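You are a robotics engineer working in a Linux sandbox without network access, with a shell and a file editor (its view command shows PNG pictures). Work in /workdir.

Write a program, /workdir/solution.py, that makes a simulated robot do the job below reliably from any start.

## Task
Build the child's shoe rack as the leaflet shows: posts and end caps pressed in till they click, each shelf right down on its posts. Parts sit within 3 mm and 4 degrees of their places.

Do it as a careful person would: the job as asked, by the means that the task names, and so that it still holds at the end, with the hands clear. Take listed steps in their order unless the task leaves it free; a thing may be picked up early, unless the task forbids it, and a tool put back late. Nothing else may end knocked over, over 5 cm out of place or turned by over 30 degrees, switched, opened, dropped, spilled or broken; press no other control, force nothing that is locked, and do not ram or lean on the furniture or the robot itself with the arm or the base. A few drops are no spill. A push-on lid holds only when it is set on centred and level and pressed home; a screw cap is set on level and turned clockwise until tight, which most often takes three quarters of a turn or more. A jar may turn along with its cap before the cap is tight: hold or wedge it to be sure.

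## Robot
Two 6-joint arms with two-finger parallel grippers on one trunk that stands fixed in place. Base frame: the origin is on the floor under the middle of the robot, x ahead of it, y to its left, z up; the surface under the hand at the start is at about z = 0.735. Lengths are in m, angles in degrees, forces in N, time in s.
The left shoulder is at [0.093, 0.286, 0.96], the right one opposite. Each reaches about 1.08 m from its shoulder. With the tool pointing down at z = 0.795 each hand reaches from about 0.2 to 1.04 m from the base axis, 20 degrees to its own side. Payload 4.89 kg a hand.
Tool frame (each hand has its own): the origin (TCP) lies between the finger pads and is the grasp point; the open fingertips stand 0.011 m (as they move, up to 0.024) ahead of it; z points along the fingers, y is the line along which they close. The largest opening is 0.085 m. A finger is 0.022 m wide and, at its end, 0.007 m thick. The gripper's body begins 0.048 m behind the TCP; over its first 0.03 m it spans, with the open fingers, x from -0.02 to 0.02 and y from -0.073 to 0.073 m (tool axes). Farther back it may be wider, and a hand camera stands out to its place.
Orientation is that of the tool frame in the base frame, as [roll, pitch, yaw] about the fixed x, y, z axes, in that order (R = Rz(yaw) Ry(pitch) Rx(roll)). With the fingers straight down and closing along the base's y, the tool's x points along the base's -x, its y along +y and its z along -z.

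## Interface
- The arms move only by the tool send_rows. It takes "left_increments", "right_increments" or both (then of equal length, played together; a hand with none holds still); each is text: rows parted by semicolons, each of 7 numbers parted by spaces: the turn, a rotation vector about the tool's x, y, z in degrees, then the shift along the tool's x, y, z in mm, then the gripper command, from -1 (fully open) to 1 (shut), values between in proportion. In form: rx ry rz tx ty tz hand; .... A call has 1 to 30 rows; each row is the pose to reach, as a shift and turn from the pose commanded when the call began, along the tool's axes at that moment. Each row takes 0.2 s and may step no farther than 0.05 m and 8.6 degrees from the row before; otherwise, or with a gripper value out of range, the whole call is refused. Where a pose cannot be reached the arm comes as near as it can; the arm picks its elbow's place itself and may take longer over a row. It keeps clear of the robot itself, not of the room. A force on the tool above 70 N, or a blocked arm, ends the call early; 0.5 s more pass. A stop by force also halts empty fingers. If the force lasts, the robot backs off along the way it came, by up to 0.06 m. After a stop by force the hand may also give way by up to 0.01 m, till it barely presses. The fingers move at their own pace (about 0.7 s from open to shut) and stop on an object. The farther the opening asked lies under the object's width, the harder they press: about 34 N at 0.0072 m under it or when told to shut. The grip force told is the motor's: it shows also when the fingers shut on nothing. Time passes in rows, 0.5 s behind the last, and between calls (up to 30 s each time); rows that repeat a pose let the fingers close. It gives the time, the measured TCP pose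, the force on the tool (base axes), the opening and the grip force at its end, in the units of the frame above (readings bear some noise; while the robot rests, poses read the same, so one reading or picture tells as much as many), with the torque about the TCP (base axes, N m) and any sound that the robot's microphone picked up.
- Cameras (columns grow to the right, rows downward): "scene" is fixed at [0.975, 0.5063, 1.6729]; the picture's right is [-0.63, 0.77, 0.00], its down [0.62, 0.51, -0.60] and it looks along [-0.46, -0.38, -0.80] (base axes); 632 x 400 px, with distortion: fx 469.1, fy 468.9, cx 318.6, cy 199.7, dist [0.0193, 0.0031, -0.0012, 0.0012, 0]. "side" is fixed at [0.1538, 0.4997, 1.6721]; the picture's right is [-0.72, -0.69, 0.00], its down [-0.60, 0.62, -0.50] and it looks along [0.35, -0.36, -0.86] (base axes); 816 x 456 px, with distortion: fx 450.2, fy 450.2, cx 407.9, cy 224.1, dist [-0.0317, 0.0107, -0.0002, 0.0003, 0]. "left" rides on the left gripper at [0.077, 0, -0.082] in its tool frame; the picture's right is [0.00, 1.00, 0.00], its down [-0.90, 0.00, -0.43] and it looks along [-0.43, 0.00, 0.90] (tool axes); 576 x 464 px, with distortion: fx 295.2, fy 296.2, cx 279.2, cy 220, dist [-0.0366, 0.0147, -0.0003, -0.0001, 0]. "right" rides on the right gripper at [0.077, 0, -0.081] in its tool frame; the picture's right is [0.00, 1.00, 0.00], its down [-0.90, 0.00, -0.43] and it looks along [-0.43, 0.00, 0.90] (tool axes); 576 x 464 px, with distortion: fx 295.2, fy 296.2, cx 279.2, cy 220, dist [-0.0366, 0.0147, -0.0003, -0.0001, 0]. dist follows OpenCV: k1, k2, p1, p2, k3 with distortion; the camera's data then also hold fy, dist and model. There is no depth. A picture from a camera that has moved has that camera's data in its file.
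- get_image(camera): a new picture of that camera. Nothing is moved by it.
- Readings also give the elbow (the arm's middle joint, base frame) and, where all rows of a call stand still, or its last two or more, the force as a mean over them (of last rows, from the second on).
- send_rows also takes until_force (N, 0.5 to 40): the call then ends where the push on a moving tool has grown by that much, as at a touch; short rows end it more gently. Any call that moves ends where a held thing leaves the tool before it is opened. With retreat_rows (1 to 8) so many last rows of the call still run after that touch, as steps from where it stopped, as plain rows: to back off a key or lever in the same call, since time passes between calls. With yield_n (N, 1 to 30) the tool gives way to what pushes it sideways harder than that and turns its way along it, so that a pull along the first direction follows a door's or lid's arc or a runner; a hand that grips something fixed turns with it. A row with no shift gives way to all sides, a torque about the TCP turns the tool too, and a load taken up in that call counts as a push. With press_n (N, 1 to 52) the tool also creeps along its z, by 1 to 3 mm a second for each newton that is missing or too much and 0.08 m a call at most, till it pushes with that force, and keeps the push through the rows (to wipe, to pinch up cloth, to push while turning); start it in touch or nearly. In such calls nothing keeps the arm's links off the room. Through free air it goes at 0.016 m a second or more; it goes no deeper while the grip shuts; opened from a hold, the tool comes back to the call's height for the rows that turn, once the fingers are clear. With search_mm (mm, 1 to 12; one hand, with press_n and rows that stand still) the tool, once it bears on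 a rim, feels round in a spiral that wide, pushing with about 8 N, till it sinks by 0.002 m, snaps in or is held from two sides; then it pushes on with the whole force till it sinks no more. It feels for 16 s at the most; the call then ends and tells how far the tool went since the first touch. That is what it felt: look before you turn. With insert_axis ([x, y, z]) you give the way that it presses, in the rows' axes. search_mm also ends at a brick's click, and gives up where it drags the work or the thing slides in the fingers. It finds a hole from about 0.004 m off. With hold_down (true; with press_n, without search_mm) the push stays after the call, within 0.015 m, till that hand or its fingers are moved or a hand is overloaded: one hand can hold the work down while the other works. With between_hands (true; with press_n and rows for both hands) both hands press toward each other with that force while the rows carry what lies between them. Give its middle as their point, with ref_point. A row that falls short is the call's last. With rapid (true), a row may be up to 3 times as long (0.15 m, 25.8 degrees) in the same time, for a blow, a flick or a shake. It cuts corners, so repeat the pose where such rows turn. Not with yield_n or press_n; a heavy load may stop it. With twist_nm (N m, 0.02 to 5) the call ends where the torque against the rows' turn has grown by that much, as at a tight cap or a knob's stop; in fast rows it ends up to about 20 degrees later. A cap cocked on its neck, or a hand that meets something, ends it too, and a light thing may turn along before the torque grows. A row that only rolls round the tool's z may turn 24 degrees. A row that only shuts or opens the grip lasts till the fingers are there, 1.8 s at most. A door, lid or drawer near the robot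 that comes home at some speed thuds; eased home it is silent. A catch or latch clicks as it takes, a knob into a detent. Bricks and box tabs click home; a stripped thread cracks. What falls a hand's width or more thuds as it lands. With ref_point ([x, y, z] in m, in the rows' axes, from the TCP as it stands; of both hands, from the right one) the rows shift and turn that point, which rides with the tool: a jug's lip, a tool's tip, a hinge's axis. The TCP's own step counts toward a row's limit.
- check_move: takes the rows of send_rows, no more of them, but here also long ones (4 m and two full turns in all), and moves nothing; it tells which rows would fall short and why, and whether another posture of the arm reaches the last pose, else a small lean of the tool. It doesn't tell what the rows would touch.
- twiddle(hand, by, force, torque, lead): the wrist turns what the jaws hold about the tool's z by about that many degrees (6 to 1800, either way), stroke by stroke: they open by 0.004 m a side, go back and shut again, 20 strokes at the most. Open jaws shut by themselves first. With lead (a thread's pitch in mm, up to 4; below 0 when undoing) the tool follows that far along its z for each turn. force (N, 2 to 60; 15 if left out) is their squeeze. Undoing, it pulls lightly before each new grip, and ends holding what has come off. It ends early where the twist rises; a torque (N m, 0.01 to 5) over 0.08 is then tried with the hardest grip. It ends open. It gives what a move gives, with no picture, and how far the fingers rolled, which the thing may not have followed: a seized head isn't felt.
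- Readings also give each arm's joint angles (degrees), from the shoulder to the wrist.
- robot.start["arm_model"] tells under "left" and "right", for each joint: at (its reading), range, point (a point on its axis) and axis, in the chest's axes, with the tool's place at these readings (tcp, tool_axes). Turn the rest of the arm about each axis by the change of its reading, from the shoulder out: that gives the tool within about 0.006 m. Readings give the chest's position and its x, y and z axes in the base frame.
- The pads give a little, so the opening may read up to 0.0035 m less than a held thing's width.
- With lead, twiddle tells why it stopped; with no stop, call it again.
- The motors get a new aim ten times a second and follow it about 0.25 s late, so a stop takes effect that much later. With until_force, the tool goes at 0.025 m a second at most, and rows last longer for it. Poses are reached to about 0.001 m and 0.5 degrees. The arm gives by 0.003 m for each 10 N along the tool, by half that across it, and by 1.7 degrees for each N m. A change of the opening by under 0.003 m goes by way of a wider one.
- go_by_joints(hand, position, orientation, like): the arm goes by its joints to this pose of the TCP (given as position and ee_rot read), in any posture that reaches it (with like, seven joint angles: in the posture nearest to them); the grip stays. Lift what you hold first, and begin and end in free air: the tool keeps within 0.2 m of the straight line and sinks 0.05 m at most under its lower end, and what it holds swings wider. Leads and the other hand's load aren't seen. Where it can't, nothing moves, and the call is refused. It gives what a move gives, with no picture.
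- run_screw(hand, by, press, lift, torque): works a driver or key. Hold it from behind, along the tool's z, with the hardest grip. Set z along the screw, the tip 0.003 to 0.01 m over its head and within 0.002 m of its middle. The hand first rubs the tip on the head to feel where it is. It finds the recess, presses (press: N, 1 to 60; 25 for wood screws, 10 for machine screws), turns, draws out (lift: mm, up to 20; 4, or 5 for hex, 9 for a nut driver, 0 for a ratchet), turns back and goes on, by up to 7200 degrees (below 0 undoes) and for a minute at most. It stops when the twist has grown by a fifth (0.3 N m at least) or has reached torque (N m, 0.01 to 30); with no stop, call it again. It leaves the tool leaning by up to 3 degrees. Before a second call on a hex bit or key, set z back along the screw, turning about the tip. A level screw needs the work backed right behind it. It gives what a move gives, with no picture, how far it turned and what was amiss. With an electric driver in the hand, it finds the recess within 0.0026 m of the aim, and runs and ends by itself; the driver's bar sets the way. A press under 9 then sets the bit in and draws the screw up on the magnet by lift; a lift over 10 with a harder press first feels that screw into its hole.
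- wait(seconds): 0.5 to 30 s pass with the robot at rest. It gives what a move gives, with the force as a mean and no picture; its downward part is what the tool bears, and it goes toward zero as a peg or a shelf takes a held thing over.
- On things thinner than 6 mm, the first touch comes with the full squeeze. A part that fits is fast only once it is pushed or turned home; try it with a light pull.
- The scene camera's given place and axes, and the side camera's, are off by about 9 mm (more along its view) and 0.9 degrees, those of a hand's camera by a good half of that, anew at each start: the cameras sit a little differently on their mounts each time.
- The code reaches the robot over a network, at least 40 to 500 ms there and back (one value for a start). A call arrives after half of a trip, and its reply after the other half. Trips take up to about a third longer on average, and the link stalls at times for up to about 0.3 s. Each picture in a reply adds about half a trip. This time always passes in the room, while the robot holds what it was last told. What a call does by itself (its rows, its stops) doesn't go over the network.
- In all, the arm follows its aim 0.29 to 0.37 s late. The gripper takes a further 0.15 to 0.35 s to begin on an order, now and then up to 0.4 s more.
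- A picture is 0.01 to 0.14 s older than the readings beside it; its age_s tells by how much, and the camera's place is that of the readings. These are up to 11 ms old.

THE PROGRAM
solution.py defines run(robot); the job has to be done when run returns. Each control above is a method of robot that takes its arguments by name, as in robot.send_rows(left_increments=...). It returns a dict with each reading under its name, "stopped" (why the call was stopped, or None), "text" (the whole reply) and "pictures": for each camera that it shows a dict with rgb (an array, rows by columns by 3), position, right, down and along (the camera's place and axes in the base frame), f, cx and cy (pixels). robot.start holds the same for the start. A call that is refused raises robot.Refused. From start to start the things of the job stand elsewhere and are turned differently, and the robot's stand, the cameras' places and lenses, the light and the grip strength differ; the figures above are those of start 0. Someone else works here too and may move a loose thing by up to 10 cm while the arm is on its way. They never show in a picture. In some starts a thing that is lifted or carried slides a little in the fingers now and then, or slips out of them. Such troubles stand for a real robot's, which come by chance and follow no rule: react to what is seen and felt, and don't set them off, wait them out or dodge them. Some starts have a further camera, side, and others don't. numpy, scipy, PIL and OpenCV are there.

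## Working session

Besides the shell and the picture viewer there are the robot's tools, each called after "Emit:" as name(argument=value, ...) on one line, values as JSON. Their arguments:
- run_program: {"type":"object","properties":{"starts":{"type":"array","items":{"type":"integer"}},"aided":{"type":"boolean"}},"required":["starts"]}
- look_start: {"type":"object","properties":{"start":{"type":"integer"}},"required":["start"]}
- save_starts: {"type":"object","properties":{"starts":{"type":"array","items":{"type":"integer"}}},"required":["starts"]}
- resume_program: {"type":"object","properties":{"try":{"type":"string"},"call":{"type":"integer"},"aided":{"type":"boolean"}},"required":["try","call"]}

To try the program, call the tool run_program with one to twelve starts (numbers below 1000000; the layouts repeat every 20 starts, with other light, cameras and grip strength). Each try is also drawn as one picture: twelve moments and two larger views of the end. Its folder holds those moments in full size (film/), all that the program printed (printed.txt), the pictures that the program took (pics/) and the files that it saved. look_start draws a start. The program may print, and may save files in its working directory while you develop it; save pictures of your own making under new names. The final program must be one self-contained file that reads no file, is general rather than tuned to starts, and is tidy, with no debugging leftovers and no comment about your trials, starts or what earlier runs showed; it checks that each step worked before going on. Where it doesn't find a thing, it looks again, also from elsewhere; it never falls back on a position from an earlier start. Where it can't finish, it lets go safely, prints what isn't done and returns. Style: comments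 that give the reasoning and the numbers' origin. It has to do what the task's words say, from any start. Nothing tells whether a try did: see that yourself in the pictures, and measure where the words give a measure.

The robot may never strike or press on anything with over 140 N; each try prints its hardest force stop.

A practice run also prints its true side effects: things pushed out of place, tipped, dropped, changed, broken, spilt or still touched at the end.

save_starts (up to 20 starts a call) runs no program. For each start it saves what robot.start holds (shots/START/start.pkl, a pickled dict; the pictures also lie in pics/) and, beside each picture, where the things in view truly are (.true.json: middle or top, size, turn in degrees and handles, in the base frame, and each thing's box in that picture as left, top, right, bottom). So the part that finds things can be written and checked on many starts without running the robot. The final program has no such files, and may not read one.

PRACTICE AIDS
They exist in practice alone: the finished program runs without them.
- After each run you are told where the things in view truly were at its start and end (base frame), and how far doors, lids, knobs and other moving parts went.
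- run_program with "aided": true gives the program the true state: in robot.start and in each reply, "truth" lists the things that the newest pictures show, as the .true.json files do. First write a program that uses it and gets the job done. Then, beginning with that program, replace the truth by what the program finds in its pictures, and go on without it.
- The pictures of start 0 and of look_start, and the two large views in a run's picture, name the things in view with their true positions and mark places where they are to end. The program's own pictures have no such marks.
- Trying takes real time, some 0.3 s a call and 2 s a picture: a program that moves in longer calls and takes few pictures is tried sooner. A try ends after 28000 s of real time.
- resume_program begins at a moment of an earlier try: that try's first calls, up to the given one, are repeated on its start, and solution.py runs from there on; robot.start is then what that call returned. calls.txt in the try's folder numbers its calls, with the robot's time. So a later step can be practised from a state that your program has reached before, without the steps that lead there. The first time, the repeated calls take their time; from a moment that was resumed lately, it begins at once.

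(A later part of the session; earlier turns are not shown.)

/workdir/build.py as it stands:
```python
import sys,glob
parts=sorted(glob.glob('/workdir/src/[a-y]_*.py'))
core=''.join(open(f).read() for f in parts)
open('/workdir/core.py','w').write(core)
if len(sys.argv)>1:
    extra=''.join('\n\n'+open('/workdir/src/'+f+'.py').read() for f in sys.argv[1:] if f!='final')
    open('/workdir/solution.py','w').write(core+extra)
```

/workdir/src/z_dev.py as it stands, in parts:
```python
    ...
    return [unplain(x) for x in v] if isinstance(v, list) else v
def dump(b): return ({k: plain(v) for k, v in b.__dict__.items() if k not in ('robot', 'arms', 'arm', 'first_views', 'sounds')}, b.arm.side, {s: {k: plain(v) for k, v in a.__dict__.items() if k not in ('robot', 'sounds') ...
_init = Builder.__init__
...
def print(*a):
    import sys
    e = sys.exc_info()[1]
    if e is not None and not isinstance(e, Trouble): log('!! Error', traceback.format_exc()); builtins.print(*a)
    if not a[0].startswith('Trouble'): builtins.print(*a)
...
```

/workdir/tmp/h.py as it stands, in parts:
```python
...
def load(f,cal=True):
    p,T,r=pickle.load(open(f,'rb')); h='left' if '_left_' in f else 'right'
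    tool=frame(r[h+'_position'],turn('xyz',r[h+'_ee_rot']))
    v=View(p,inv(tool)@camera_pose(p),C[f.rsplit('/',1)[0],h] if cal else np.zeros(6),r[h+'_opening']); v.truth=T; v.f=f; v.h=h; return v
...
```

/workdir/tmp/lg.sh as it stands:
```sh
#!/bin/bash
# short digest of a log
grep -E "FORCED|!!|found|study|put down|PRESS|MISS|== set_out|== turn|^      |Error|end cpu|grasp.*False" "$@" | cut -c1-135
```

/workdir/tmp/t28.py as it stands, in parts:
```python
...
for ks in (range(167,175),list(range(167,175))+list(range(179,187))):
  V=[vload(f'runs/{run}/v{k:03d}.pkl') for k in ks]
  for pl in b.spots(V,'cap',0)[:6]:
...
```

```bash
cd /workdir && cut -c1-150 runs/024_start14/log.txt | head -50
```

```text
   0.0 #142 == fit_peg level 0 3
   0.0 #142 Traceback (most recent call last):
  File "solution.py", line 1761, in run
    try: _run(Spy(robot))
         ~~~~^^^^^^^^^^^^
  File "solution.py", line 1675, in run
    builder.build()
    ~~~~~~~~~~~~~^^
  File "solution.py", line 1667, in build
    sure = sure and self.attempt(self.step)
                    ~~~~~~~~~~~~^^^^^^^^^^^
  File "solution.py", line 1635, in attempt
    action(*arguments, **named)
    ~~~~~~^^^^^^^^^^^^^^^^^^^^^
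  File "solution.py", line 1790, in step
    _step(self)
    ~~~~~^^^^^^
  File "solution.py", line 1719, in g
    try: r = f(self, *a, **k)
             ~^^^^^^^^^^^^^^^
  File "solution.py", line 1628, in step
    self.fit_peg(standing)
    ~~~~~~~~~~~~^^^^^^^^^^
  File "solution.py", line 1718, in g
    s = before(self, *a) if before else None; t = time.process_time()
        ~~~~~~^^^^^^^^^^
  File "solution.py", line 1739, in <lambda>
    for n in ('fit_peg', 'fit_shelf', 'set_out', 'search', 'turn_over'): wrap(Builder, n, lambda b, *a, n=n: save(b, n))
                                                                                                             ~~~~^^^^^^
  File "solution.py", line 1728, in save
    pickle.dump(dump(b), open('s%03d.pkl' % DEV['n'], 'wb'))
    ~~~~~~~~~~~^^^^^^^^^^^^^^^^^^^^^^^^^^^^^^^^^^^^^^^^^^^^^
_pickle.PicklingError: Can't pickle <class '<run_path>.Builder'>: import of module '<run_path>' failed

   0.0 #142 end cpu 0
```

```bash
cd /workdir && sed -i "s/'first_views', 'sounds')/'first_views', 'sounds', 'search', 'stand_clear')/" src/z_dev.py && python3 build.py z_dev z_resume z_stop
```

```text
(no output)
```

Emit:
resume_program(try="022_start14", call=142, aided=true)

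```text
start 14: the program ran to its end; ended at 363 s after 62 calls; force stops 0; side effects: none; picture: runs/025_start14/film.png
truly, at the start (base frame, m): blue rack shelf middle [0.607, 0.047, 0.761], turned -89.0 degrees; yellow rack shelf middle [0.497, 0.348, 0.761], turned -89.0 degrees; red rack shelf middle [0.506, -0.257, 0.761], turned -89.0 degrees; steel post middle [0.674, 0.411, 0.817], turned -89.0 degrees; steel post middle [0.675, 0.359, 0.817], turned -89.0 degrees; steel post middle [0.676, 0.307, 0.817], turned -89.0 degrees; steel post middle [0.677, 0.255, 0.817], turned -89.0 degrees; steel post middle [0.683, -0.159, 0.817], turned -89.0 degrees; steel post middle [0.684, -0.211, 0.817], turned -89.0 degrees; steel post middle [0.684, -0.263, 0.817], turned -89.0 degrees; steel post middle [0.685, -0.315, 0.817], turned -89.0 degrees; end cap middle [0.412, 0.154, 0.758], turned 1.0 degrees; end cap middle [0.431, 0.074, 0.758], turned -89.0 degrees; end cap middle [0.432, 0.014, 0.758], turned -89.0 degrees; end cap middle [0.45, -0.082, 0.758], turned -146.0 degrees; post block middle [0.675, 0.333, 0.754], turned -89.0 degrees
truly, at the end (base frame, m): blue rack shelf middle [0.606, 0.047, 0.761], turned -89.0 degrees; yellow rack shelf middle [0.497, 0.349, 0.761], turned -89.0 degrees; red rack shelf middle [0.506, -0.257, 0.761], turned -89.0 degrees; steel post middle [0.674, 0.411, 0.817], turned -89.0 degrees; steel post middle [0.675, 0.359, 0.817], turned -89.0 degrees; steel post middle [0.509, 0.167, 0.833], turned 124.0 degrees; steel post middle [0.701, 0.169, 0.833], turned -89.0 degrees; steel post middle [0.704, -0.073, 0.833], turned -89.0 degrees; steel post middle [0.512, -0.075, 0.833], turned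 -89.0 degrees; steel post middle [0.684, -0.263, 0.817], turned -89.0 degrees; steel post middle [0.685, -0.315, 0.817], turned -89.0 degrees; end cap middle [0.412, 0.154, 0.758], turned 1.0 degrees; end cap middle [0.431, 0.074, 0.758], turned -89.0 degrees; end cap middle [0.432, 0.014, 0.758], turned -89.0 degrees; end cap middle [0.45, -0.082, 0.758], turned -146.0 degrees
Not fitted: yellow shelf, red shelf, post, post, post, post, cap, cap, cap, cap
```

```bash
cd /workdir && grep -v -E "settle|locate|rack p" runs/025_start14/log.txt | cut -c1-150 | head -50
```

```text
   0.0 #142 == fit_peg level 0 3
   0.0 #142   grasp left [0. 0. 1.] slant 0 at [  0.   0. 125.] way (1, array([ 0.,  0., 50.])) w 36 cpu 0.1
 241.0 #144   grasp left [0. 0. 0.] slant 0 at [  0.   0. 125.] way (1, array([ 0.,  0., 50.])) w 36 cpu 0.1
 254.7 #153   held p3 0.78 d [ 0.3 -0.3 -0.3] post [528.4 165.2 877.9] yaw 0.0 tilt 0.6 vs truth [0.4 0.2 0.9] tilt 179 
 257.0 #155   held p4 0.82 d [ 0.  -0.1  0.3] post [508.7 165.9 854.9] yaw 0.0 tilt 0.1 vs truth [-0.3 -0.1  0.9] tilt 180 
 260.5 #156     l [508.3 167.  888.3] [0.8, -0.4, -0.3] 0.0185 10 stopped in row 
 261.9 #157     l [508.7 166.8 888.3] [0.9, -0.2, 1.7] 0.0185 13 stopped in row 
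 261.9 #157   push short -0.5  
 273.0 #163     l [512.4 166.  927. ] [-0.6, 1.0, 4.9] 0.0 30 stopped in row 
 274.3 #164   PRESS short -1.3 
 274.3 #164 == turn_over level 0 3
 274.3 #164   grasp left [0. 0. 0.] slant 0 at [  0.   0. 125.] way (1, array([ 0.,  0., 50.])) w 36 cpu 0.1
 323.6 #183     r [ 774.  -249.4  859.4] [-0.9, -0.4, 0.3] 0.0186 4 stopped in row 
 326.8 #185   put down post [ 773.7 -249.7  804.9] yaw 1.0 tilt 0.0 vs truth [ 2.7  1.3 -0.1] tilt 0
 326.8 #185 == fit_peg level 0 3
 326.8 #185   grasp right [0. 0. 1.] slant 0 at [  0.   0. 125.] way (1, array([ 0.,  0., 50.])) w 36 cpu 0.1
 346.7 #195   held p9 0.73 d [ 0.1  0.2 -0.1] post [529.5 167.5 879.5] yaw -0.0 tilt 0.3 vs truth [ 1.5  0.5 -0.5] tilt 0 
 351.3 #199   held p10 0.71 d [ 0.2 -0.  -0.1] post [509.7 167.8 852.7] yaw -0.1 tilt 0.1 vs truth [ 0.7  0.8 -0.3] tilt 0 
 354.7 #200     r [509.3 166.9 889.2] [0.3, -0.2, 1.0] 0.0186 10 stopped in row snap
 354.7 #200   push short -0.2 snap 
 363.2 #204 end cpu 3
```

View /workdir/runs/025_start14/film.png

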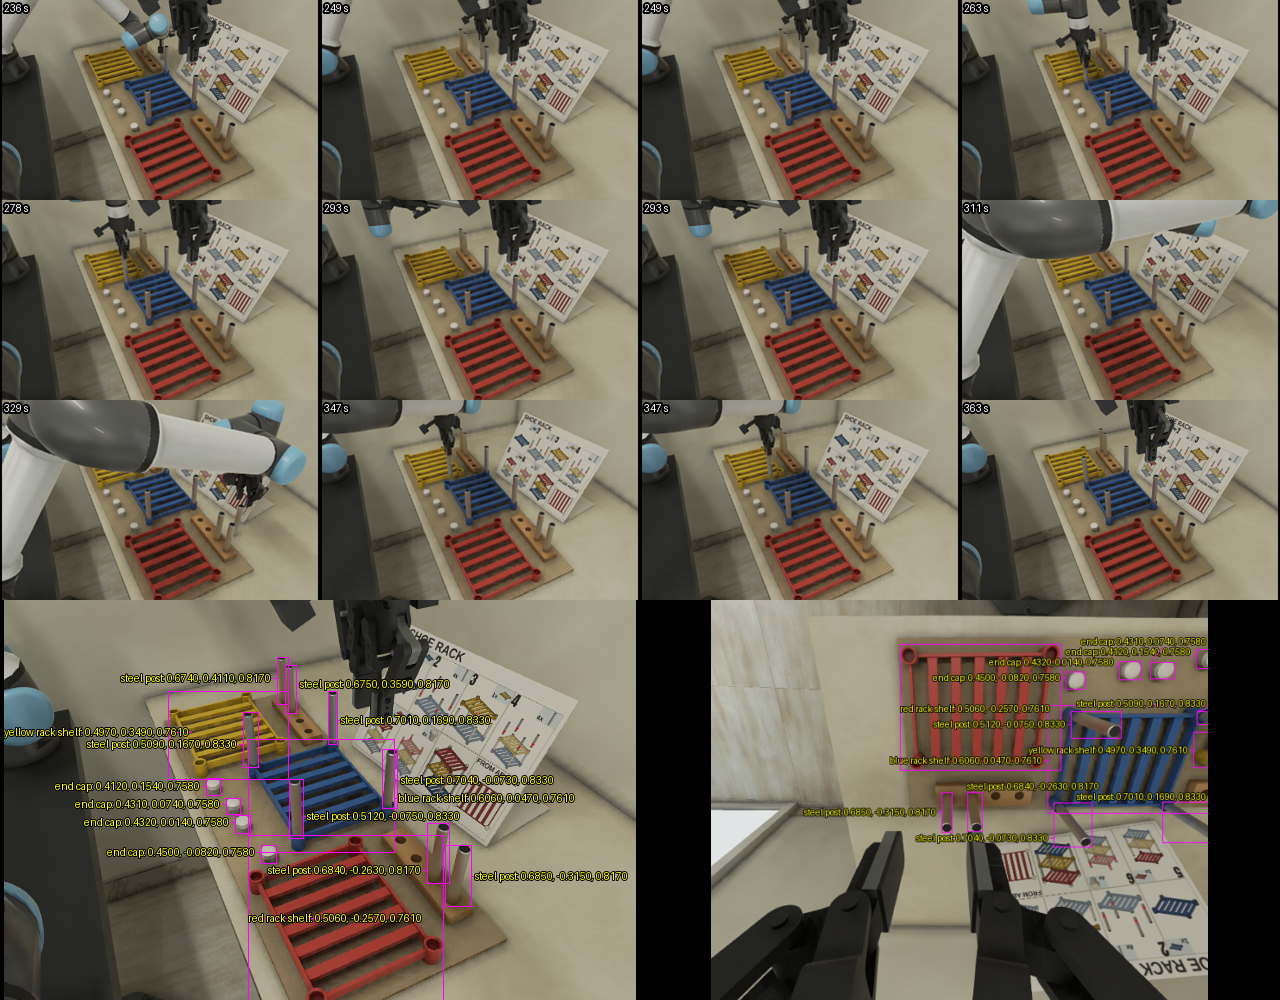

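```bash
cd /workdir; python3 build.py z_dev z_slip
```

```text
(no output)
```

Emit:
run_program(starts=[2,4,10,12,18,19], aided=true)

```text
start 2: the program ran to its end; ended at 956 s after 535 calls; force stops 0; side effects: none; picture: runs/026_start2/film.png
truly, at the start (base frame, m): blue rack shelf middle [0.602, -0.008, 0.761], turned -90.0 degrees; yellow rack shelf middle [0.497, 0.295, 0.761], turned -90.0 degrees; red rack shelf middle [0.504, -0.345, 0.761], turned 93.0 degrees; steel post middle [0.675, 0.355, 0.817], turned -90.0 degrees; steel post middle [0.675, 0.303, 0.817], turned -90.0 degrees; steel post middle [0.675, 0.251, 0.817], turned -90.0 degrees; steel post middle [0.675, 0.199, 0.817], turned -90.0 degrees; steel post middle [0.675, -0.215, 0.817], turned -90.0 degrees; steel post middle [0.675, -0.267, 0.817], turned -90.0 degrees; steel post middle [0.675, -0.319, 0.817], turned -90.0 degrees; steel post middle [0.675, -0.371, 0.817], turned -90.0 degrees; end cap middle [0.405, 0.126, 0.758], turned -62.0 degrees; end cap middle [0.427, 0.022, 0.758], turned -90.0 degrees; end cap middle [0.408, -0.029, 0.758], turned -45.0 degrees; end cap middle [0.399, -0.132, 0.758], turned 82.0 degrees; post block middle [0.675, 0.277, 0.754], turned -90.0 degrees
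truly, at the end (base frame, m): blue rack shelf middle [0.601, -0.008, 0.761], turned -90.0 degrees; yellow rack shelf middle [0.601, -0.008, 0.905], turned -90.0 degrees; red rack shelf middle [0.602, -0.009, 1.049], turned 90.0 degrees; steel post middle [0.505, 0.113, 0.977], turned -90.0 degrees; steel post middle [0.697, 0.113, 0.977], turned -90.0 degrees; steel post middle [0.505, 0.113, 0.833], turned -90.0 degrees; steel post middle [0.697, 0.113, 0.833], turned -90.0 degrees; steel post middle [0.505, -0.129, 0.833], turned 91.0 degrees; steel post middle [0.698, -0.129, 0.833], turned -90.0 degrees; steel post middle [0.697, -0.129, 0.977], turned -90.0 degrees; steel post middle [0.505, -0.129, 0.977], turned -90.0 degrees; end cap middle [0.697, 0.113, 1.067], turned -91.0 degrees; end cap middle [0.506, 0.112, 1.067], turned -88.0 degrees; end cap middle [0.506, -0.13, 1.067], turned -45.0 degrees; end cap middle [0.698, -0.129, 1.067], turned 74.0 degrees
The shoe rack is built.
64:F-post; 94:F-post; 115:the post is not where it was; 249:F-yellow; 407:F-cap; 435:F-cap

start 4: the program ran to its end; ended at 2102 s after 1154 calls; force stops 0; side effects: none; picture: runs/026_start4/film.png
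truly, at the start (base frame, m): blue rack shelf middle [0.594, 0.053, 0.761], turned 87.0 degrees; yellow rack shelf middle [0.497, 0.345, 0.761], turned -90.0 degrees; red rack shelf middle [0.497, -0.261, 0.761], turned -90.0 degrees; steel post middle [0.675, 0.405, 0.817], turned -90.0 degrees; steel post middle [0.675, 0.353, 0.817], turned -90.0 degrees; steel post middle [0.675, 0.301, 0.817], turned -90.0 degrees; steel post middle [0.675, 0.249, 0.817], turned -90.0 degrees; steel post middle [0.675, -0.165, 0.817], turned -90.0 degrees; steel post middle [0.675, -0.217, 0.817], turned -90.0 degrees; steel post middle [0.675, -0.269, 0.817], turned -90.0 degrees; steel post middle [0.675, -0.321, 0.817], turned -90.0 degrees; end cap middle [0.416, 0.164, 0.758], turned 168.0 degrees; end cap middle [0.427, 0.072, 0.758], turned -90.0 degrees; end cap middle [0.427, 0.012, 0.758], turned -90.0 degrees; end cap middle [0.427, -0.048, 0.758], turned -90.0 degrees; beige work board middle [0.547, 0.042, 0.739], turned -90.0 degrees
truly, at the end (base frame, m): blue rack shelf middle [0.594, 0.052, 0.761], turned 88.0 degrees; yellow rack shelf middle [0.594, 0.052, 0.905], turned -92.0 degrees; red rack shelf middle [0.497, -0.261, 0.761], turned -90.0 degrees; steel post middle [0.503, 0.177, 0.977], turned -90.0 degrees; steel post middle [0.695, 0.169, 0.977], turned -90.0 degrees; steel post middle [0.503, 0.177, 0.833], turned -90.0 degrees; steel post middle [0.695, 0.169, 0.833], turned -90.0 degrees; steel post middle [0.685, -0.073, 0.977], turned -92.0 degrees; steel post middle [0.685, -0.073, 0.833], turned -90.0 degrees; steel post middle [0.493, -0.065, 0.833], turned 11.0 degrees; steel post middle [0.676, -0.322, 0.817], turned -88.0 degrees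; end cap middle [0.416, 0.164, 0.758], turned 168.0 degrees; end cap middle [0.427, 0.072, 0.758], turned -90.0 degrees; end cap middle [0.427, 0.012, 0.758], turned -90.0 degrees; end cap middle [0.427, -0.048, 0.758], turned -90.0 degrees
Not fitted: red shelf, post, cap, cap, cap, cap
69:F-post; 117:F-post; 138:the post is not where it was; 168:the hand was stopped on its way; 201:the post is not where it was; 221:the post is not where it was; 241:the post is not where it was; 291:the fingers closed to 0.000 on the post; 313:the hand was stopped on its way; 339:there is no room to grasp the post; 358:the post is not where it was; 379:the hand was stopped on its way

start 10: the program ran to its end; ended at 2482 s after 1046 calls; force stops 0; side effects: none; picture: runs/026_start10/film.png
truly, at the start (base frame, m): blue rack shelf middle [0.452, -0.004, 0.761], turned -90.0 degrees; yellow rack shelf middle [0.346, 0.299, 0.761], turned -90.0 degrees; red rack shelf middle [0.347, -0.307, 0.761], turned -90.0 degrees; steel post middle [0.524, 0.36, 0.817], turned -90.0 degrees; steel post middle [0.524, 0.308, 0.817], turned -90.0 degrees; steel post middle [0.524, 0.256, 0.817], turned -90.0 degrees; steel post middle [0.524, 0.204, 0.817], turned -90.0 degrees; steel post middle [0.525, -0.21, 0.817], turned -90.0 degrees; steel post middle [0.525, -0.262, 0.817], turned -90.0 degrees; steel post middle [0.525, -0.314, 0.817], turned -90.0 degrees; steel post middle [0.525, -0.366, 0.817], turned -90.0 degrees; end cap middle [0.253, 0.116, 0.758], turned -169.0 degrees; end cap middle [0.255, 0.032, 0.758], turned 33.0 degrees; end cap middle [0.277, -0.034, 0.758], turned -90.0 degrees; end cap middle [0.253, -0.13, 0.758], turned -77.0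 degrees; post block middle [0.525, -0.288, 0.754], turned -90.0 degrees
truly, at the end (base frame, m): blue rack shelf middle [0.449, -0.015, 0.761], turned -90.0 degrees; yellow rack shelf middle [0.449, -0.015, 0.905], turned -90.0 degrees; red rack shelf middle [0.347, -0.307, 0.761], turned -90.0 degrees; steel post middle [0.353, 0.105, 0.977], turned -80.0 degrees; steel post middle [0.545, 0.106, 0.977], turned -90.0 degrees; steel post middle [0.353, 0.105, 0.833], turned -90.0 degrees; steel post middle [0.545, 0.106, 0.833], turned -90.0 degrees; steel post middle [0.467, -0.119, 0.753], turned -87.0 degrees; steel post middle [0.545, -0.136, 0.833], turned -90.0 degrees; steel post middle [0.353, -0.137, 0.833], turned -90.0 degrees; steel post middle [0.545, -0.136, 0.977], turned -90.0 degrees; end cap middle [0.253, 0.116, 0.758], turned -169.0 degrees; end cap middle [0.255, 0.032, 0.758], turned 33.0 degrees; end cap middle [0.277, -0.034, 0.758], turned -90.0 degrees; end cap middle [0.253, -0.13, 0.758], turned -77.0 degrees
Not fitted: red shelf, post, cap, cap, cap, cap
52:F-post; 84:F-post; 113:there is no room to grasp the post; 153:there is no room to grasp the post; 179:there is no room to grasp the post; 205:there is no room to grasp the post; 247:there is no room to grasp the post; 273:there is no room to grasp the post; 299:there is no room to grasp the post; 344:there is no room to grasp the post; 370:there is no room to grasp the post; 396:there is no room to grasp the post

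start 12: the program ran to its end; ended at 947 s after 475 calls; force stops 0; side effects: none; picture: runs/026_start12/film.png
truly, at the start (base frame, m): blue rack shelf middle [0.552, -0.008, 0.761], turned -90.0 degrees; yellow rack shelf middle [0.447, 0.295, 0.761], turned -90.0 degrees; red rack shelf middle [0.447, -0.311, 0.761], turned -90.0 degrees; steel post middle [0.625, 0.355, 0.817], turned -90.0 degrees; steel post middle [0.625, 0.303, 0.817], turned -90.0 degrees; steel post middle [0.625, 0.251, 0.817], turned -90.0 degrees; steel post middle [0.625, 0.199, 0.817], turned -90.0 degrees; steel post middle [0.625, -0.215, 0.817], turned -90.0 degrees; steel post middle [0.625, -0.267, 0.817], turned -90.0 degrees; steel post middle [0.625, -0.319, 0.817], turned -90.0 degrees; steel post middle [0.625, -0.371, 0.817], turned -90.0 degrees; end cap middle [0.383, 0.126, 0.758], turned 146.0 degrees; end cap middle [0.377, 0.022, 0.758], turned -90.0 degrees; end cap middle [0.377, -0.038, 0.758], turned -90.0 degrees; end cap middle [0.377, -0.098, 0.758], turned -90.0 degrees; post block middle [0.625, -0.293, 0.754], turned -90.0 degrees
truly, at the end (base frame, m): blue rack shelf middle [0.548, -0.013, 0.761], turned -88.0 degrees; yellow rack shelf middle [0.548, -0.013, 0.905], turned -88.0 degrees; red rack shelf middle [0.38, -0.422, 0.757], turned 73.0 degrees; steel post middle [0.448, 0.105, 0.977], turned -89.0 degrees; steel post middle [0.64, 0.112, 0.977], turned -90.0 degrees; steel post middle [0.448, 0.104, 0.833], turned -88.0 degrees; steel post middle [0.64, 0.112, 0.833], turned 46.0 degrees; steel post middle [0.649, -0.13, 0.833], turned -88.0 degrees; steel post middle [0.457, -0.138, 0.833], turned -88.0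 degrees; steel post middle [0.649, -0.13, 0.977], turned -90.0 degrees; steel post middle [0.457, -0.137, 0.977], turned -90.0 degrees; end cap middle [0.384, 0.126, 0.758], turned 146.0 degrees; end cap middle [0.377, 0.022, 0.758], turned -90.0 degrees; end cap middle [0.377, -0.038, 0.758], turned -90.0 degrees; end cap middle [0.377, -0.098, 0.758], turned -90.0 degrees
Not fitted: red shelf, cap, cap, cap, cap
89:F-post; 173:F-yellow; 254:F-post; 345:F-red; 366:there is no room to grasp the red; 384:there is no room to grasp the red; 402:there is no room to grasp the red; 420:there is no room to grasp the red; 438:there is no room to grasp the red; 456:there is no room to grasp the red; 474:there is no room to grasp the red

start 18: the program ran to its end; ended at 2686 s after 1188 calls; force stops 0; side effects: rack cap2 on the floor; picture: runs/026_start18/film.png
truly, at the start (base frame, m): blue rack shelf middle [0.602, -0.008, 0.761], turned -90.0 degrees; yellow rack shelf middle [0.477, 0.334, 0.761], turned 96.0 degrees; red rack shelf middle [0.497, -0.311, 0.761], turned -90.0 degrees; steel post middle [0.675, 0.355, 0.817], turned -90.0 degrees; steel post middle [0.675, 0.303, 0.817], turned -90.0 degrees; steel post middle [0.675, 0.251, 0.817], turned -90.0 degrees; steel post middle [0.675, 0.199, 0.817], turned -90.0 degrees; steel post middle [0.675, -0.215, 0.817], turned -90.0 degrees; steel post middle [0.675, -0.267, 0.817], turned -90.0 degrees; steel post middle [0.675, -0.319, 0.817], turned -90.0 degrees; steel post middle [0.675, -0.371, 0.817], turned -90.0 degrees; end cap middle [0.429, 0.091, 0.758], turned 77.0 degrees; end cap middle [0.441, 0.007, 0.758], turned -118.0 degrees; end cap middle [0.427, -0.038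, 0.758], turned -90.0 degrees; end cap middle [0.449, -0.132, 0.758], turned -109.0 degrees; post block middle [0.675, 0.277, 0.754], turned -90.0 degrees
truly, at the end (base frame, m): blue rack shelf middle [0.601, -0.008, 0.761], turned -90.0 degrees; yellow rack shelf middle [0.601, -0.008, 0.905], turned 90.0 degrees; red rack shelf middle [0.601, -0.008, 1.049], turned -90.0 degrees; steel post middle [0.505, 0.113, 0.977], turned -90.0 degrees; steel post middle [0.697, 0.113, 0.977], turned -90.0 degrees; steel post middle [0.505, 0.113, 0.833], turned -93.0 degrees; steel post middle [0.697, 0.113, 0.833], turned -89.0 degrees; steel post middle [0.697, -0.129, 0.833], turned -103.0 degrees; steel post middle [0.505, -0.129, 0.833], turned -90.0 degrees; steel post middle [0.697, -0.129, 0.977], turned -92.0 degrees; steel post middle [0.505, -0.129, 0.977], turned -90.0 degrees; end cap middle [0.697, 0.113, 1.067], turned 77.0 degrees; end cap middle [0.505, -0.129, 1.067], turned -114.0 degrees; end cap middle [0.277, -0.061, 0.017], turned -84.0 degrees; end cap middle [0.697, -0.129, 1.067], turned -108.0 degrees
Not fitted: cap
88:F-post; 159:F-yellow; 202:the yellow has left the fingers; 292:F-post; 358:F-red; 428:F-cap; 484:no cap lies where one seemed to; 543:no cap lies where one seemed to; 604:F-cap; 677:no cap lies where one seemed to; 737:no cap lies where one seemed to; 806:a cap is nowhere to be seen

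start 19: the program ran to its end; ended at 571 s after 351 calls; force stops 0; side effects: none; picture: runs/026_start19/film.png
truly, at the start (base frame, m): blue rack shelf middle [0.502, -0.014, 0.761], turned -90.0 degrees; yellow rack shelf middle [0.395, 0.288, 0.761], turned -90.0 degrees; red rack shelf middle [0.398, -0.357, 0.761], turned 95.0 degrees; steel post middle [0.572, 0.349, 0.817], turned -90.0 degrees; steel post middle [0.573, 0.297, 0.817], turned -90.0 degrees; steel post middle [0.573, 0.245, 0.817], turned -90.0 degrees; steel post middle [0.574, 0.193, 0.817], turned -90.0 degrees; steel post middle [0.577, -0.221, 0.817], turned -90.0 degrees; steel post middle [0.577, -0.273, 0.817], turned -90.0 degrees; steel post middle [0.577, -0.325, 0.817], turned -90.0 degrees; steel post middle [0.578, -0.377, 0.817], turned -90.0 degrees; end cap middle [0.328, 0.121, 0.758], turned 7.0 degrees; end cap middle [0.327, 0.014, 0.758], turned -90.0 degrees; end cap middle [0.327, -0.046, 0.758], turned -90.0 degrees; end cap middle [0.328, -0.106, 0.758], turned -90.0 degrees; post block middle [0.573, 0.271, 0.754], turned -90.0 degrees
truly, at the end (base frame, m): blue rack shelf middle [0.502, -0.014, 0.761], turned -90.0 degrees; yellow rack shelf middle [0.502, -0.013, 0.905], turned -90.0 degrees; red rack shelf middle [0.502, -0.013, 1.049], turned 90.0 degrees; steel post middle [0.405, 0.107, 0.977], turned -89.0 degrees; steel post middle [0.597, 0.108, 0.977], turned -103.0 degrees; steel post middle [0.405, 0.107, 0.833], turned -89.0 degrees; steel post middle [0.597, 0.108, 0.833], turned -90.0 degrees; steel post middle [0.599, -0.134, 0.833], turned -88.0 degrees; steel post middle [0.407, -0.135, 0.833], turned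 -89.0 degrees; steel post middle [0.599, -0.134, 0.977], turned -90.0 degrees; steel post middle [0.407, -0.135, 0.977], turned -90.0 degrees; end cap middle [0.597, 0.109, 1.067], turned 8.0 degrees; end cap middle [0.405, 0.108, 1.067], turned -89.0 degrees; end cap middle [0.407, -0.134, 1.067], turned -89.0 degrees; end cap middle [0.599, -0.133, 1.067], turned -89.0 degrees
The shoe rack is built.
52:F-post; 100:F-post
```

```bash
cd /workdir; for f in runs/026_*; do echo $f; tmp/lg.sh $f/log.txt | grep -v "missing 0 0 *$" | cut -c8-125 | head -32; done
```

```text
runs/026_start10
#52 FORCED post [  95.5 -159.1   68.9]
ost [ 549.4 -160.5  814.1] yaw 0.0 tilt 0.0 vs truth [0.4 1.5 1.1] tilt 0
#84 FORCED post [ 101.7 -121.9   55.2]
ost [ 476.8 -104.8  770.1] yaw 2.7 tilt 76.3 vs truth [-0.2  1.2  2.1] tilt 103
#103 == set_out level 0 0
#112   study p43 post [ 479.3 -104.2  766.7] yaw 2.8 tilt 77.9 vs truth [ 2.3  1.8 -1.3] tilt 103
#112   grasp right False cpu 6.1
#113   grasp left False cpu 6.2
#113 !! set_out: there is no room to grasp the post (pic 43, share 0.28)
ost [ 478.3 -105.3  772.1] yaw 3.0 tilt 77.7 vs truth [1.3 0.7 4.1] tilt 103
#144 == set_out level 0 1
#152   study p59 post [ 478.4 -107.1  760.4] yaw 2.5 tilt 75.0 vs truth [ 1.4 -1.1 -7.6] tilt 103
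#152   grasp right False cpu 5.2
#153   grasp left False cpu 4.7
#153 !! set_out: there is no room to grasp the post (pic 59, share 0.90)
ost [ 475.5 -108.2  768.4] yaw 2.2 tilt 79.3 vs truth [-1.5 -2.2  0.4] tilt 103
#170 == set_out level 0 1
#178   study p71 post [ 478.2 -106.7  760. ] yaw 2.1 tilt 74.8 vs truth [ 1.2 -0.7 -8. ] tilt 103
#178   grasp right False cpu 5.0
#179   grasp left False cpu 5.2
#179 !! set_out: there is no room to grasp the post (pic 71, share 0.36)
ost [ 474.8 -109.2  767.6] yaw 5.6 tilt 76.3 vs truth [-2.2 -3.2 -0.4] tilt 103
#196 == set_out level 0 1
#204   study p83 post [ 477.3 -106.9  761.2] yaw 2.6 tilt 75.8 vs truth [ 0.3 -0.9 -6.8] tilt 103
#204   grasp right False cpu 5.0
#205   grasp left False cpu 5.0
#205 !! set_out: there is no room to grasp the post (pic 83, share 0.30)
ost [ 473.9 -109.4  772.1] yaw 2.9 tilt 82.6 vs truth [-3.1 -3.4  4.1] tilt 103
#238 == set_out level 0 2
#246   study p99 post [ 478.3 -106.7  764.3] yaw 2.2 tilt 75.5 vs truth [ 1.3 -0.7 -3.7] tilt 103
#246   grasp right False cpu 4.9
#247   grasp left False cpu 5.1
runs/026_start12
#89 FORCED post [111.3 120.   68.5]
ost [729.7  92.6 783.8] yaw -14.2 tilt 53.4 vs truth [ 0.7 -0.4  0.8] tilt 53
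#108 == set_out level 0 2
#117   study p41 post [735.3  92.8 786.2] yaw -13.5 tilt 53.1 vs truth [ 6.3 -0.2  3.2] tilt 53
#127   put down post [712.4 292.1 805. ] yaw 0.1 tilt 0.0 vs truth [0.4 1.1 0. ] tilt 0
#173 FORCED yellow [-87.5 252.4 196. ]
ellow [455.9 240.4 778.3] yaw -2.3 tilt 6.5 vs truth [-1.1 -0.6  1.3] tilt 7
#193 == set_out level 0 4
#205   put down yellow [460.8 296.  761. ] yaw 0.1 tilt 0.0 vs truth [-0.2 -0.   0. ] tilt 0
#254 FORCED post [ 13.6 266.3 119.2]
ost [564.1 259.8 811.6] yaw 0.0 tilt 0.0 vs truth [ 0.1  0.8 -1.4] tilt 0
#345 FORCED red [ -60.1 -180.1  346.7]
ed [ 379.9 -421.9  746.5] yaw -16.8 tilt 3.3 vs truth [ -0.1   0.1 -10.5] tilt 178
#365 == set_out level 1 8
#365   grasp right False cpu 0.9
#366   grasp left False cpu 0.9
#366 !! set_out: there is no room to grasp the red (pic 108, share 0.20)
ed [ 379.7 -421.8  747.2] yaw -16.9 tilt 3.1 vs truth [-0.3  0.2 -9.8] tilt 178
#383 == set_out level 1 8
#383   grasp right False cpu 0.9
#384   grasp left False cpu 0.9
#384 !! set_out: there is no room to grasp the red (pic 116, share 0.26)
ed [ 379.7 -422.9  744.4] yaw -16.7 tilt 2.9 vs truth [ -0.3  -0.9 -12.6] tilt 178
#401 == set_out level 1 8
#401   grasp right False cpu 0.9
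#402   grasp left False cpu 0.9
#402 !! set_out: there is no room to grasp the red (pic 124, share 0.26)
ed [ 379.9 -421.9  746.5] yaw 163.4 tilt 3.3 vs truth [ -0.1   0.1 -10.5] tilt 178
#419 == set_out level 1 8
#419   grasp right False cpu 1.0
#420   grasp left False cpu 0.9
#420 !! set_out: there is no room to grasp the red (pic 132, share 0.20)
runs/026_start18
#88 FORCED post [ 93.6 167.7  65.1]
ost [695.7 159.3 812.6] yaw 0.0 tilt 0.0 vs truth [ 0.7  0.3 -0.4] tilt 0
#159 FORCED yellow [-26.7  65.9 212.5]
ellow [564.1  57.  783.7] yaw 7.5 tilt 3.2 vs truth [ 0.1 -0.   0.7] tilt 3
#179 == set_out level 0 4
#190   put down yellow [512.5 294.8 760.8] yaw -0.0 tilt 0.0 vs truth [-0.5 -0.2 -0.2] tilt 0
#202 !! read: the yellow has left the fingers (pic 62, share 0.85)
#292 FORCED post [  85.  -252.2  134.5]
ost [ 686.6 -260.2  834.5] yaw 0.0 tilt 0.0 vs truth [-0.4 -0.2 -0.5] tilt 0
#358 FORCED red [-104.9 -303.6  143.5]
#428 FORCED cap [-176.7  -30.7  201.3]
ap [790.6 -42.1 759.3] yaw 180.0 tilt 180.0 vs truth [  93.6   86.9 -307.7] tilt 0
#480 == set_out level 2 9
#484 !! study: no cap lies where one seemed to (pic 154, share 0.31)
ap [ 792.1 -152.   757.1] yaw -86.0 tilt 72.2 vs truth [  95.1  -23.  -309.9] tilt 0
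#535 == set_out level 2 9
#543 !! study: no cap lies where one seemed to (pic 182, share 0.26)
ap [797.4  23.9 787. ] yaw 180.0 tilt 180.0 vs truth [ 100.4  152.9 -280. ] tilt 0
#604 FORCED cap [-161.6   14.6  126.9]
ap [799.7  13.8 780.9] yaw -92.2 tilt 93.4 vs truth [ 102.7  142.8 -286.1] tilt 0
#672 == set_out level 2 10
#677 !! study: no cap lies where one seemed to (pic 238, share 0.26)
ap [786.6 -94.2 773. ] yaw -78.0 tilt 89.3 vs truth [  89.6   34.8 -294. ] tilt 0
#728 == set_out level 2 10
#737 !! study: no cap lies where one seemed to (pic 266, share 0.17)
#788   found p290 cpu 32 missing 0 1
#806 !! step: a cap is nowhere to be seen (pic 294, share 0.88)
#856   found p318 cpu 30 missing 0 1
#856 !! step: a cap is nowhere to be seen (pic 318, share 0.36)
ap [783.8  10.4 754.9] yaw 78.6 tilt 74.5 vs truth [  86.8 -102.6 -312.1] tilt 0
#906 == set_out level 2 11
#910 !! study: no cap lies where one seemed to (pic 344, share 0.17)
runs/026_start19
#52 FORCED post [  95.9 -159.2   70. ]
ost [ 602.1 -172.5  813.9] yaw 0.0 tilt 0.0 vs truth [0.1 0.5 0.9] tilt 0
#100 FORCED post [ -43.9 -150.1   70.6]
ost [ 462.8 -164.6  813.9] yaw 0.0 tilt 0.0 vs truth [ 0.8 -0.6  0.9] tilt 0
#300   PRESS short 0.3 snap
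#351 end cpu 57
runs/026_start2
#64 FORCED post [  94.6 -159.1   68.3]
ost [ 698.7 -168.8  813.6] yaw 0.0 tilt 0.0 vs truth [ 0.7 -0.8  0.6] tilt 0
#94 FORCED post [ 112.  -125.2   72.6]
ost [667.3 290.5 832.6] yaw 0.0 tilt 0.0 vs truth [ -7.7 -12.5  15.6] tilt 0
#115 !! locate: the post is not where it was (pic 45, share 0.35)
ost [ 734.6 -214.9  752.8] yaw 96.8 tilt 81.2 vs truth [-2.4  3.1  7.8] tilt 90
#150 == set_out level 0 1
#158   study p61 post [ 738.5 -215.   744. ] yaw 94.8 tilt 88.8 vs truth [ 1.5  3.  -1. ] tilt 90
#169   put down post [ 824.1 -427.7  741.9] yaw 95.1 tilt 90.4 vs truth [ 0.1  2.3 -2.1] tilt 90
#169 == set_out level 0 1
#177   study p65 post [ 826.  -427.2  743.1] yaw -85.3 tilt 89.7 vs truth [ 2.   2.8 -0.9] tilt 90
#187   put down post [ 824.4 -429.3  805. ] yaw 0.1 tilt 0.0 vs truth [2.4 0.7 0. ] tilt 0
#249 FORCED yellow [-15.4  42.1 212.6]
ellow [590.6  42.5 850.2] yaw 7.1 tilt 42.8 vs truth [ 0.6 -0.5  1.2] tilt 43
#269 == set_out level 0 4
#280   put down yellow [512.8 294.8 761. ] yaw 0.1 tilt 0.0 vs truth [-0.2 -0.2  0. ] tilt 0
#407 FORCED cap [-186.2 -124.3  357.4]
#435 FORCED cap [-197.   133.2  166.4]
ap [406.3 145.4 756.6] yaw 88.0 tilt 72.1 vs truth [ 0.3 -0.6  0.6] tilt 74
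#454 == set_out level 2 8
#463   study p145 cap [406.5 145.8 756.3] yaw 88.3 tilt 74.2 vs truth [ 0.5 -0.2  0.3] tilt 74
#473   put down cap [482.9 232.5 757.8] yaw 0.1 tilt 0.0 vs truth [-0.1 -0.5 -0.2] tilt 0
#535 end cpu 105
runs/026_start4
#69 FORCED post [  -4.2 -287.2   64.6]
ost [ 676.9 -219.3  772.5] yaw -17.5 tilt 89.0 vs truth [ 0.9 -1.3 -1.5] tilt 90 
ost [662.9 230.9 844.2] yaw 0.0 tilt 0.0 vs truth [-12.1 -18.1  27.2] tilt 0
#88 == set_out level 0 1
#97   study p36 post [ 673.9 -217.1  777.8] yaw -17.3 tilt 85.4 vs truth [ 0.9  2.9 -6.2] tilt 82
#107   put down post [ 761.9 -241.3  804.9] yaw 0.0 tilt 0.0 vs truth [ 1.9 -0.3 -0.1] tilt 0
#117 FORCED post [ 159.8 -361.5  131.9]
ost [ 762.4 -244.7  802.4] yaw 0.0 tilt 0.0 vs truth [ 1.4 -1.7 -2.6] tilt 0 
ost [665.6 388.7 833.4] yaw 0.0 tilt 0.0 vs truth [ -9.4 -16.3  16.4] tilt 0
#138 !! locate: the post is not where it was (pic 47, share 0.09)
#168 !! travel: the hand was stopped on its way (pic 60, share 0.28)
ost [ 762.  -243.9  803.1] yaw 0.0 tilt 0.0 vs truth [ 1.  -0.9 -1.9] tilt 0 
ost [503.8 -15.5 797.2] yaw 0.0 tilt 0.0 vs truth [-180.2   57.5  -35.8] tilt 0
#201 !! locate: the post is not where it was (pic 73, share 0.18)
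ost [663.5 231.4 844.3] yaw 0.0 tilt 0.0 vs truth [-11.5 -17.6  27.3] tilt 0
#221 !! locate: the post is not where it was (pic 82, share 0.28)
ost [496.  -47.6 796.2] yaw 0.0 tilt 0.0 vs truth [  4.   15.4 -36.8] tilt 0
#241 !! locate: the post is not where it was (pic 91, share 0.24)
ost [754.6  67.7 793. ] yaw 123.2 tilt 48.3 vs truth [ 70.6 140.7 -40. ] tilt 0
#276 == set_out level 0 3
#285   study p107 post [755.5  68.1 788.3] yaw 123.0 tilt 49.1 vs truth [  60.5 -100.9  -44.7] tilt 0
#291 !! pick: the fingers closed to 0.000 on the post (pic 107, share 0.98)
#313 !! travel: the hand was stopped on its way (pic 116, share 0.28)
ost [708.6  -3.9 752. ] yaw 91.9 tilt 83.6 vs truth [ 24.6  69.1 -81. ] tilt 0
#330 == set_out level 0 3
#338   study p128 post [702.1  24.8 760.7] yaw -94.2 tilt 92.6 vs truth [ 18.1  97.8 -72.3] tilt 0
#338   grasp right False cpu 4.9
#339   grasp left False cpu 4.7
#339 !! set_out: there is no room to grasp the post (pic 128, share 0.20)
ost [693.4 -90.3 812.7] yaw 0.0 tilt 0.0 vs truth [  9.4 -17.3 -20.3] tilt 0
#358 !! locate: the post is not where it was (pic 137, share 0.10)
#379 !! travel: the hand was stopped on its way (pic 146, share 0.31)
```

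```bash
cd /workdir; grep -B3 "hand was stopped" runs/026_start4/log.txt | cut -c1-230 | head -24; echo; tmp/lg.sh runs/026_start4/log.txt | cut -c8-120 | sed -n '36,75p' | grep -v "missing 0 0"
```

```text
 228.2 #139 == search level 0 1
 249.4 #156   rack p55 0.85 d [ 0.   0.1 -0.8] blue [594.   51.6 759.4] yaw -2.6 tilt 0.0 vs truth [-0.  -1.4 -1.6] tilt 0
 274.0 #168     l [ 564.   501.3 1149.2] [-0.2, 1.3, -0.5] 0.0301 None stopped in row 8 (left hand): the arm was blocked; the commanded pose is now the measured one 
 274.0 #168 !! travel: the hand was stopped on its way (pic 60, share 0.28)
--
 479.7 #293 == search level 0 3
 502.5 #310   rack p115 0.88 d [-1.1 -2.1  0.7] blue [593.6  51.1 761.5] yaw -2.6 tilt 0.0 vs truth [ 0.6 -1.9  0.5] tilt 0
 514.9 #313     l [ 594.8  498.  1148.9] [0.5, 0.5, 0.2] 0.0297 None stopped in row 8 (left hand): the arm was blocked; the commanded pose is now the measured one 
 514.9 #313 !! travel: the hand was stopped on its way (pic 116, share 0.28)
--
 608.4 #359 == search level 0 3
 629.1 #376   rack p145 0.89 d [ 0.1  0.  -0. ] blue [593.5  51.2 761.7] yaw -2.6 tilt 0.0 vs truth [ 0.5 -1.8  0.7] tilt 0
 641.3 #379     l [ 565.6  501.6 1156.5] [0.2, -0.3, 0.1] 0.0297 None stopped in row 8 (left hand): the arm was blocked; the commanded pose is now the measured one 
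 641.3 #379 !! travel: the hand was stopped on its way (pic 146, share 0.31)

#339   grasp left False cpu 4.7
#339 !! set_out: there is no room to grasp the post (pic 128, share 0.20)
ost [693.4 -90.3 812.7] yaw 0.0 tilt 0.0 vs truth [  9.4 -17.3 -20.3] tilt 0
#358 !! locate: the post is not where it was (pic 137, share 0.10)
#379 !! travel: the hand was stopped on its way (pic 146, share 0.31)
ost [ 826.4 -163.4  773.1] yaw 114.1 tilt 63.8 vs truth [148.4   2.6 -43.9] tilt 0
#418 == set_out level 0 4
#427   study p162 post [ 829.  -155.7  768.4] yaw 115.6 tilt 68.5 vs truth [151.   10.3 -48.6] tilt 0
#432 !! pick: the fingers closed to 0.000 on the post (pic 162, share 0.89)
ost [684.2 419.9 799.5] yaw 0.0 tilt 0.0 vs truth [  9.2  14.9 -17.5] tilt 0
#479 !! locate: the post is not where it was (pic 178, share 0.06)
ost [509.7  12.7 811.9] yaw 0.0 tilt 0.0 vs truth [ 17.7  76.7 -21.1] tilt 0
#497   grasp right False cpu 1.6
#498   grasp left False cpu 1.6
#498 == set_out level 1 4
#504 !! pick: the fingers closed to 0.000 on the post (pic 186, share 0.25)
ost [706.6  27.  902.7] yaw -93.2 tilt 87.4 vs truth [ 23.6 100.   69.7] tilt 0
#531 == set_out level 1 4
#540   study p202 post [708.2  37.9 902.6] yaw -107.0 tilt 64.5 vs truth [ 25.2 110.9  69.6] tilt 0
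#546 !! pick: the fingers closed to 0.007 on the post (pic 202, share 0.26)
ost [ 822.1 -131.2  759.5] yaw -73.4 tilt 86.4 vs truth [144.1  34.8 -57.5] tilt 0
#583 == set_out level 1 5
#592   study p218 post [ 829.6 -154.1  767.3] yaw 115.3 tilt 109.6 vs truth [151.6  11.9 -49.7] tilt 0
#597 !! pick: the fingers closed to 0.000 on the post (pic 218, share 0.88)
ost [757.5 -28.  823.5] yaw 127.5 tilt 45.6 vs truth [72.5 45.  -9.5] tilt 0
#624 == set_out level 1 5
#633   study p234 post [776.9 -52.6 797.3] yaw 146.5 tilt 37.9 vs truth [ 91.9  20.4 -35.7] tilt 0
#638 !! pick: the fingers closed to 0.000 on the post (pic 234, share 0.86)
ost [765.1 -24.1 848.4] yaw 123.9 tilt 45.5 vs truth [80.1 48.9 15.4] tilt 0
#665 == set_out level 1 5
#674   study p250 post [779.1 -53.4 800. ] yaw 144.0 tilt 35.5 vs truth [ 94.1  19.6 -33. ] tilt 0
#680 !! pick: the fingers closed to 0.000 on the post (pic 250, share 0.75)
```

```bash
cd /workdir && cat > tmp/t31.py <<'EOF'
from h import *
run=sys.argv[1]; T=[]
for k in range(int(sys.argv[2]),int(sys.argv[3])):
    d=pickle.load(open(f'runs/{run}/v{k:03d}.pkl','rb'))
    T+=[t for t in d['truth'] or [] if sys.argv[4] in t['name'] and all(norm(np.subtract(t['centre'],u['centre']))>.008 for u in T)]
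for t in T: print(t['name'],t['centre'],t['tilt'],t['yaw'])
EOF
tmp/r tmp/t31.py 026_start4 39 47 steel; grep -E "found|FORCED" runs/026_start4/log.txt | head -6
```

```text
steel post [0.675, 0.405, 0.817] 0 -90.0
steel post [0.675, 0.353, 0.817] 0 -90.0
steel post [0.675, 0.301, 0.817] 0 -90.0
steel post [0.675, 0.249, 0.817] 0 -90.0
steel post [0.678, -0.166, 0.817] 0 -92.0
steel post [0.684, -0.073, 0.833] 0 -90.0
steel post [0.761, -0.243, 0.805] 0 13.0
steel post [0.676, -0.322, 0.817] 0 -88.0
  55.5 #42   found p18 cpu 8 missing 0 0
 107.5 #69 FORCED post [  -4.2 -287.2   64.6]
 131.1 #88   found p32 cpu 10 missing 0 0 
 189.7 #117 FORCED post [ 159.8 -361.5  131.9]
 214.2 #136   found p46 cpu 10 missing 0 0 
 295.2 #185   found p68 cpu 6 missing 0 0 
```

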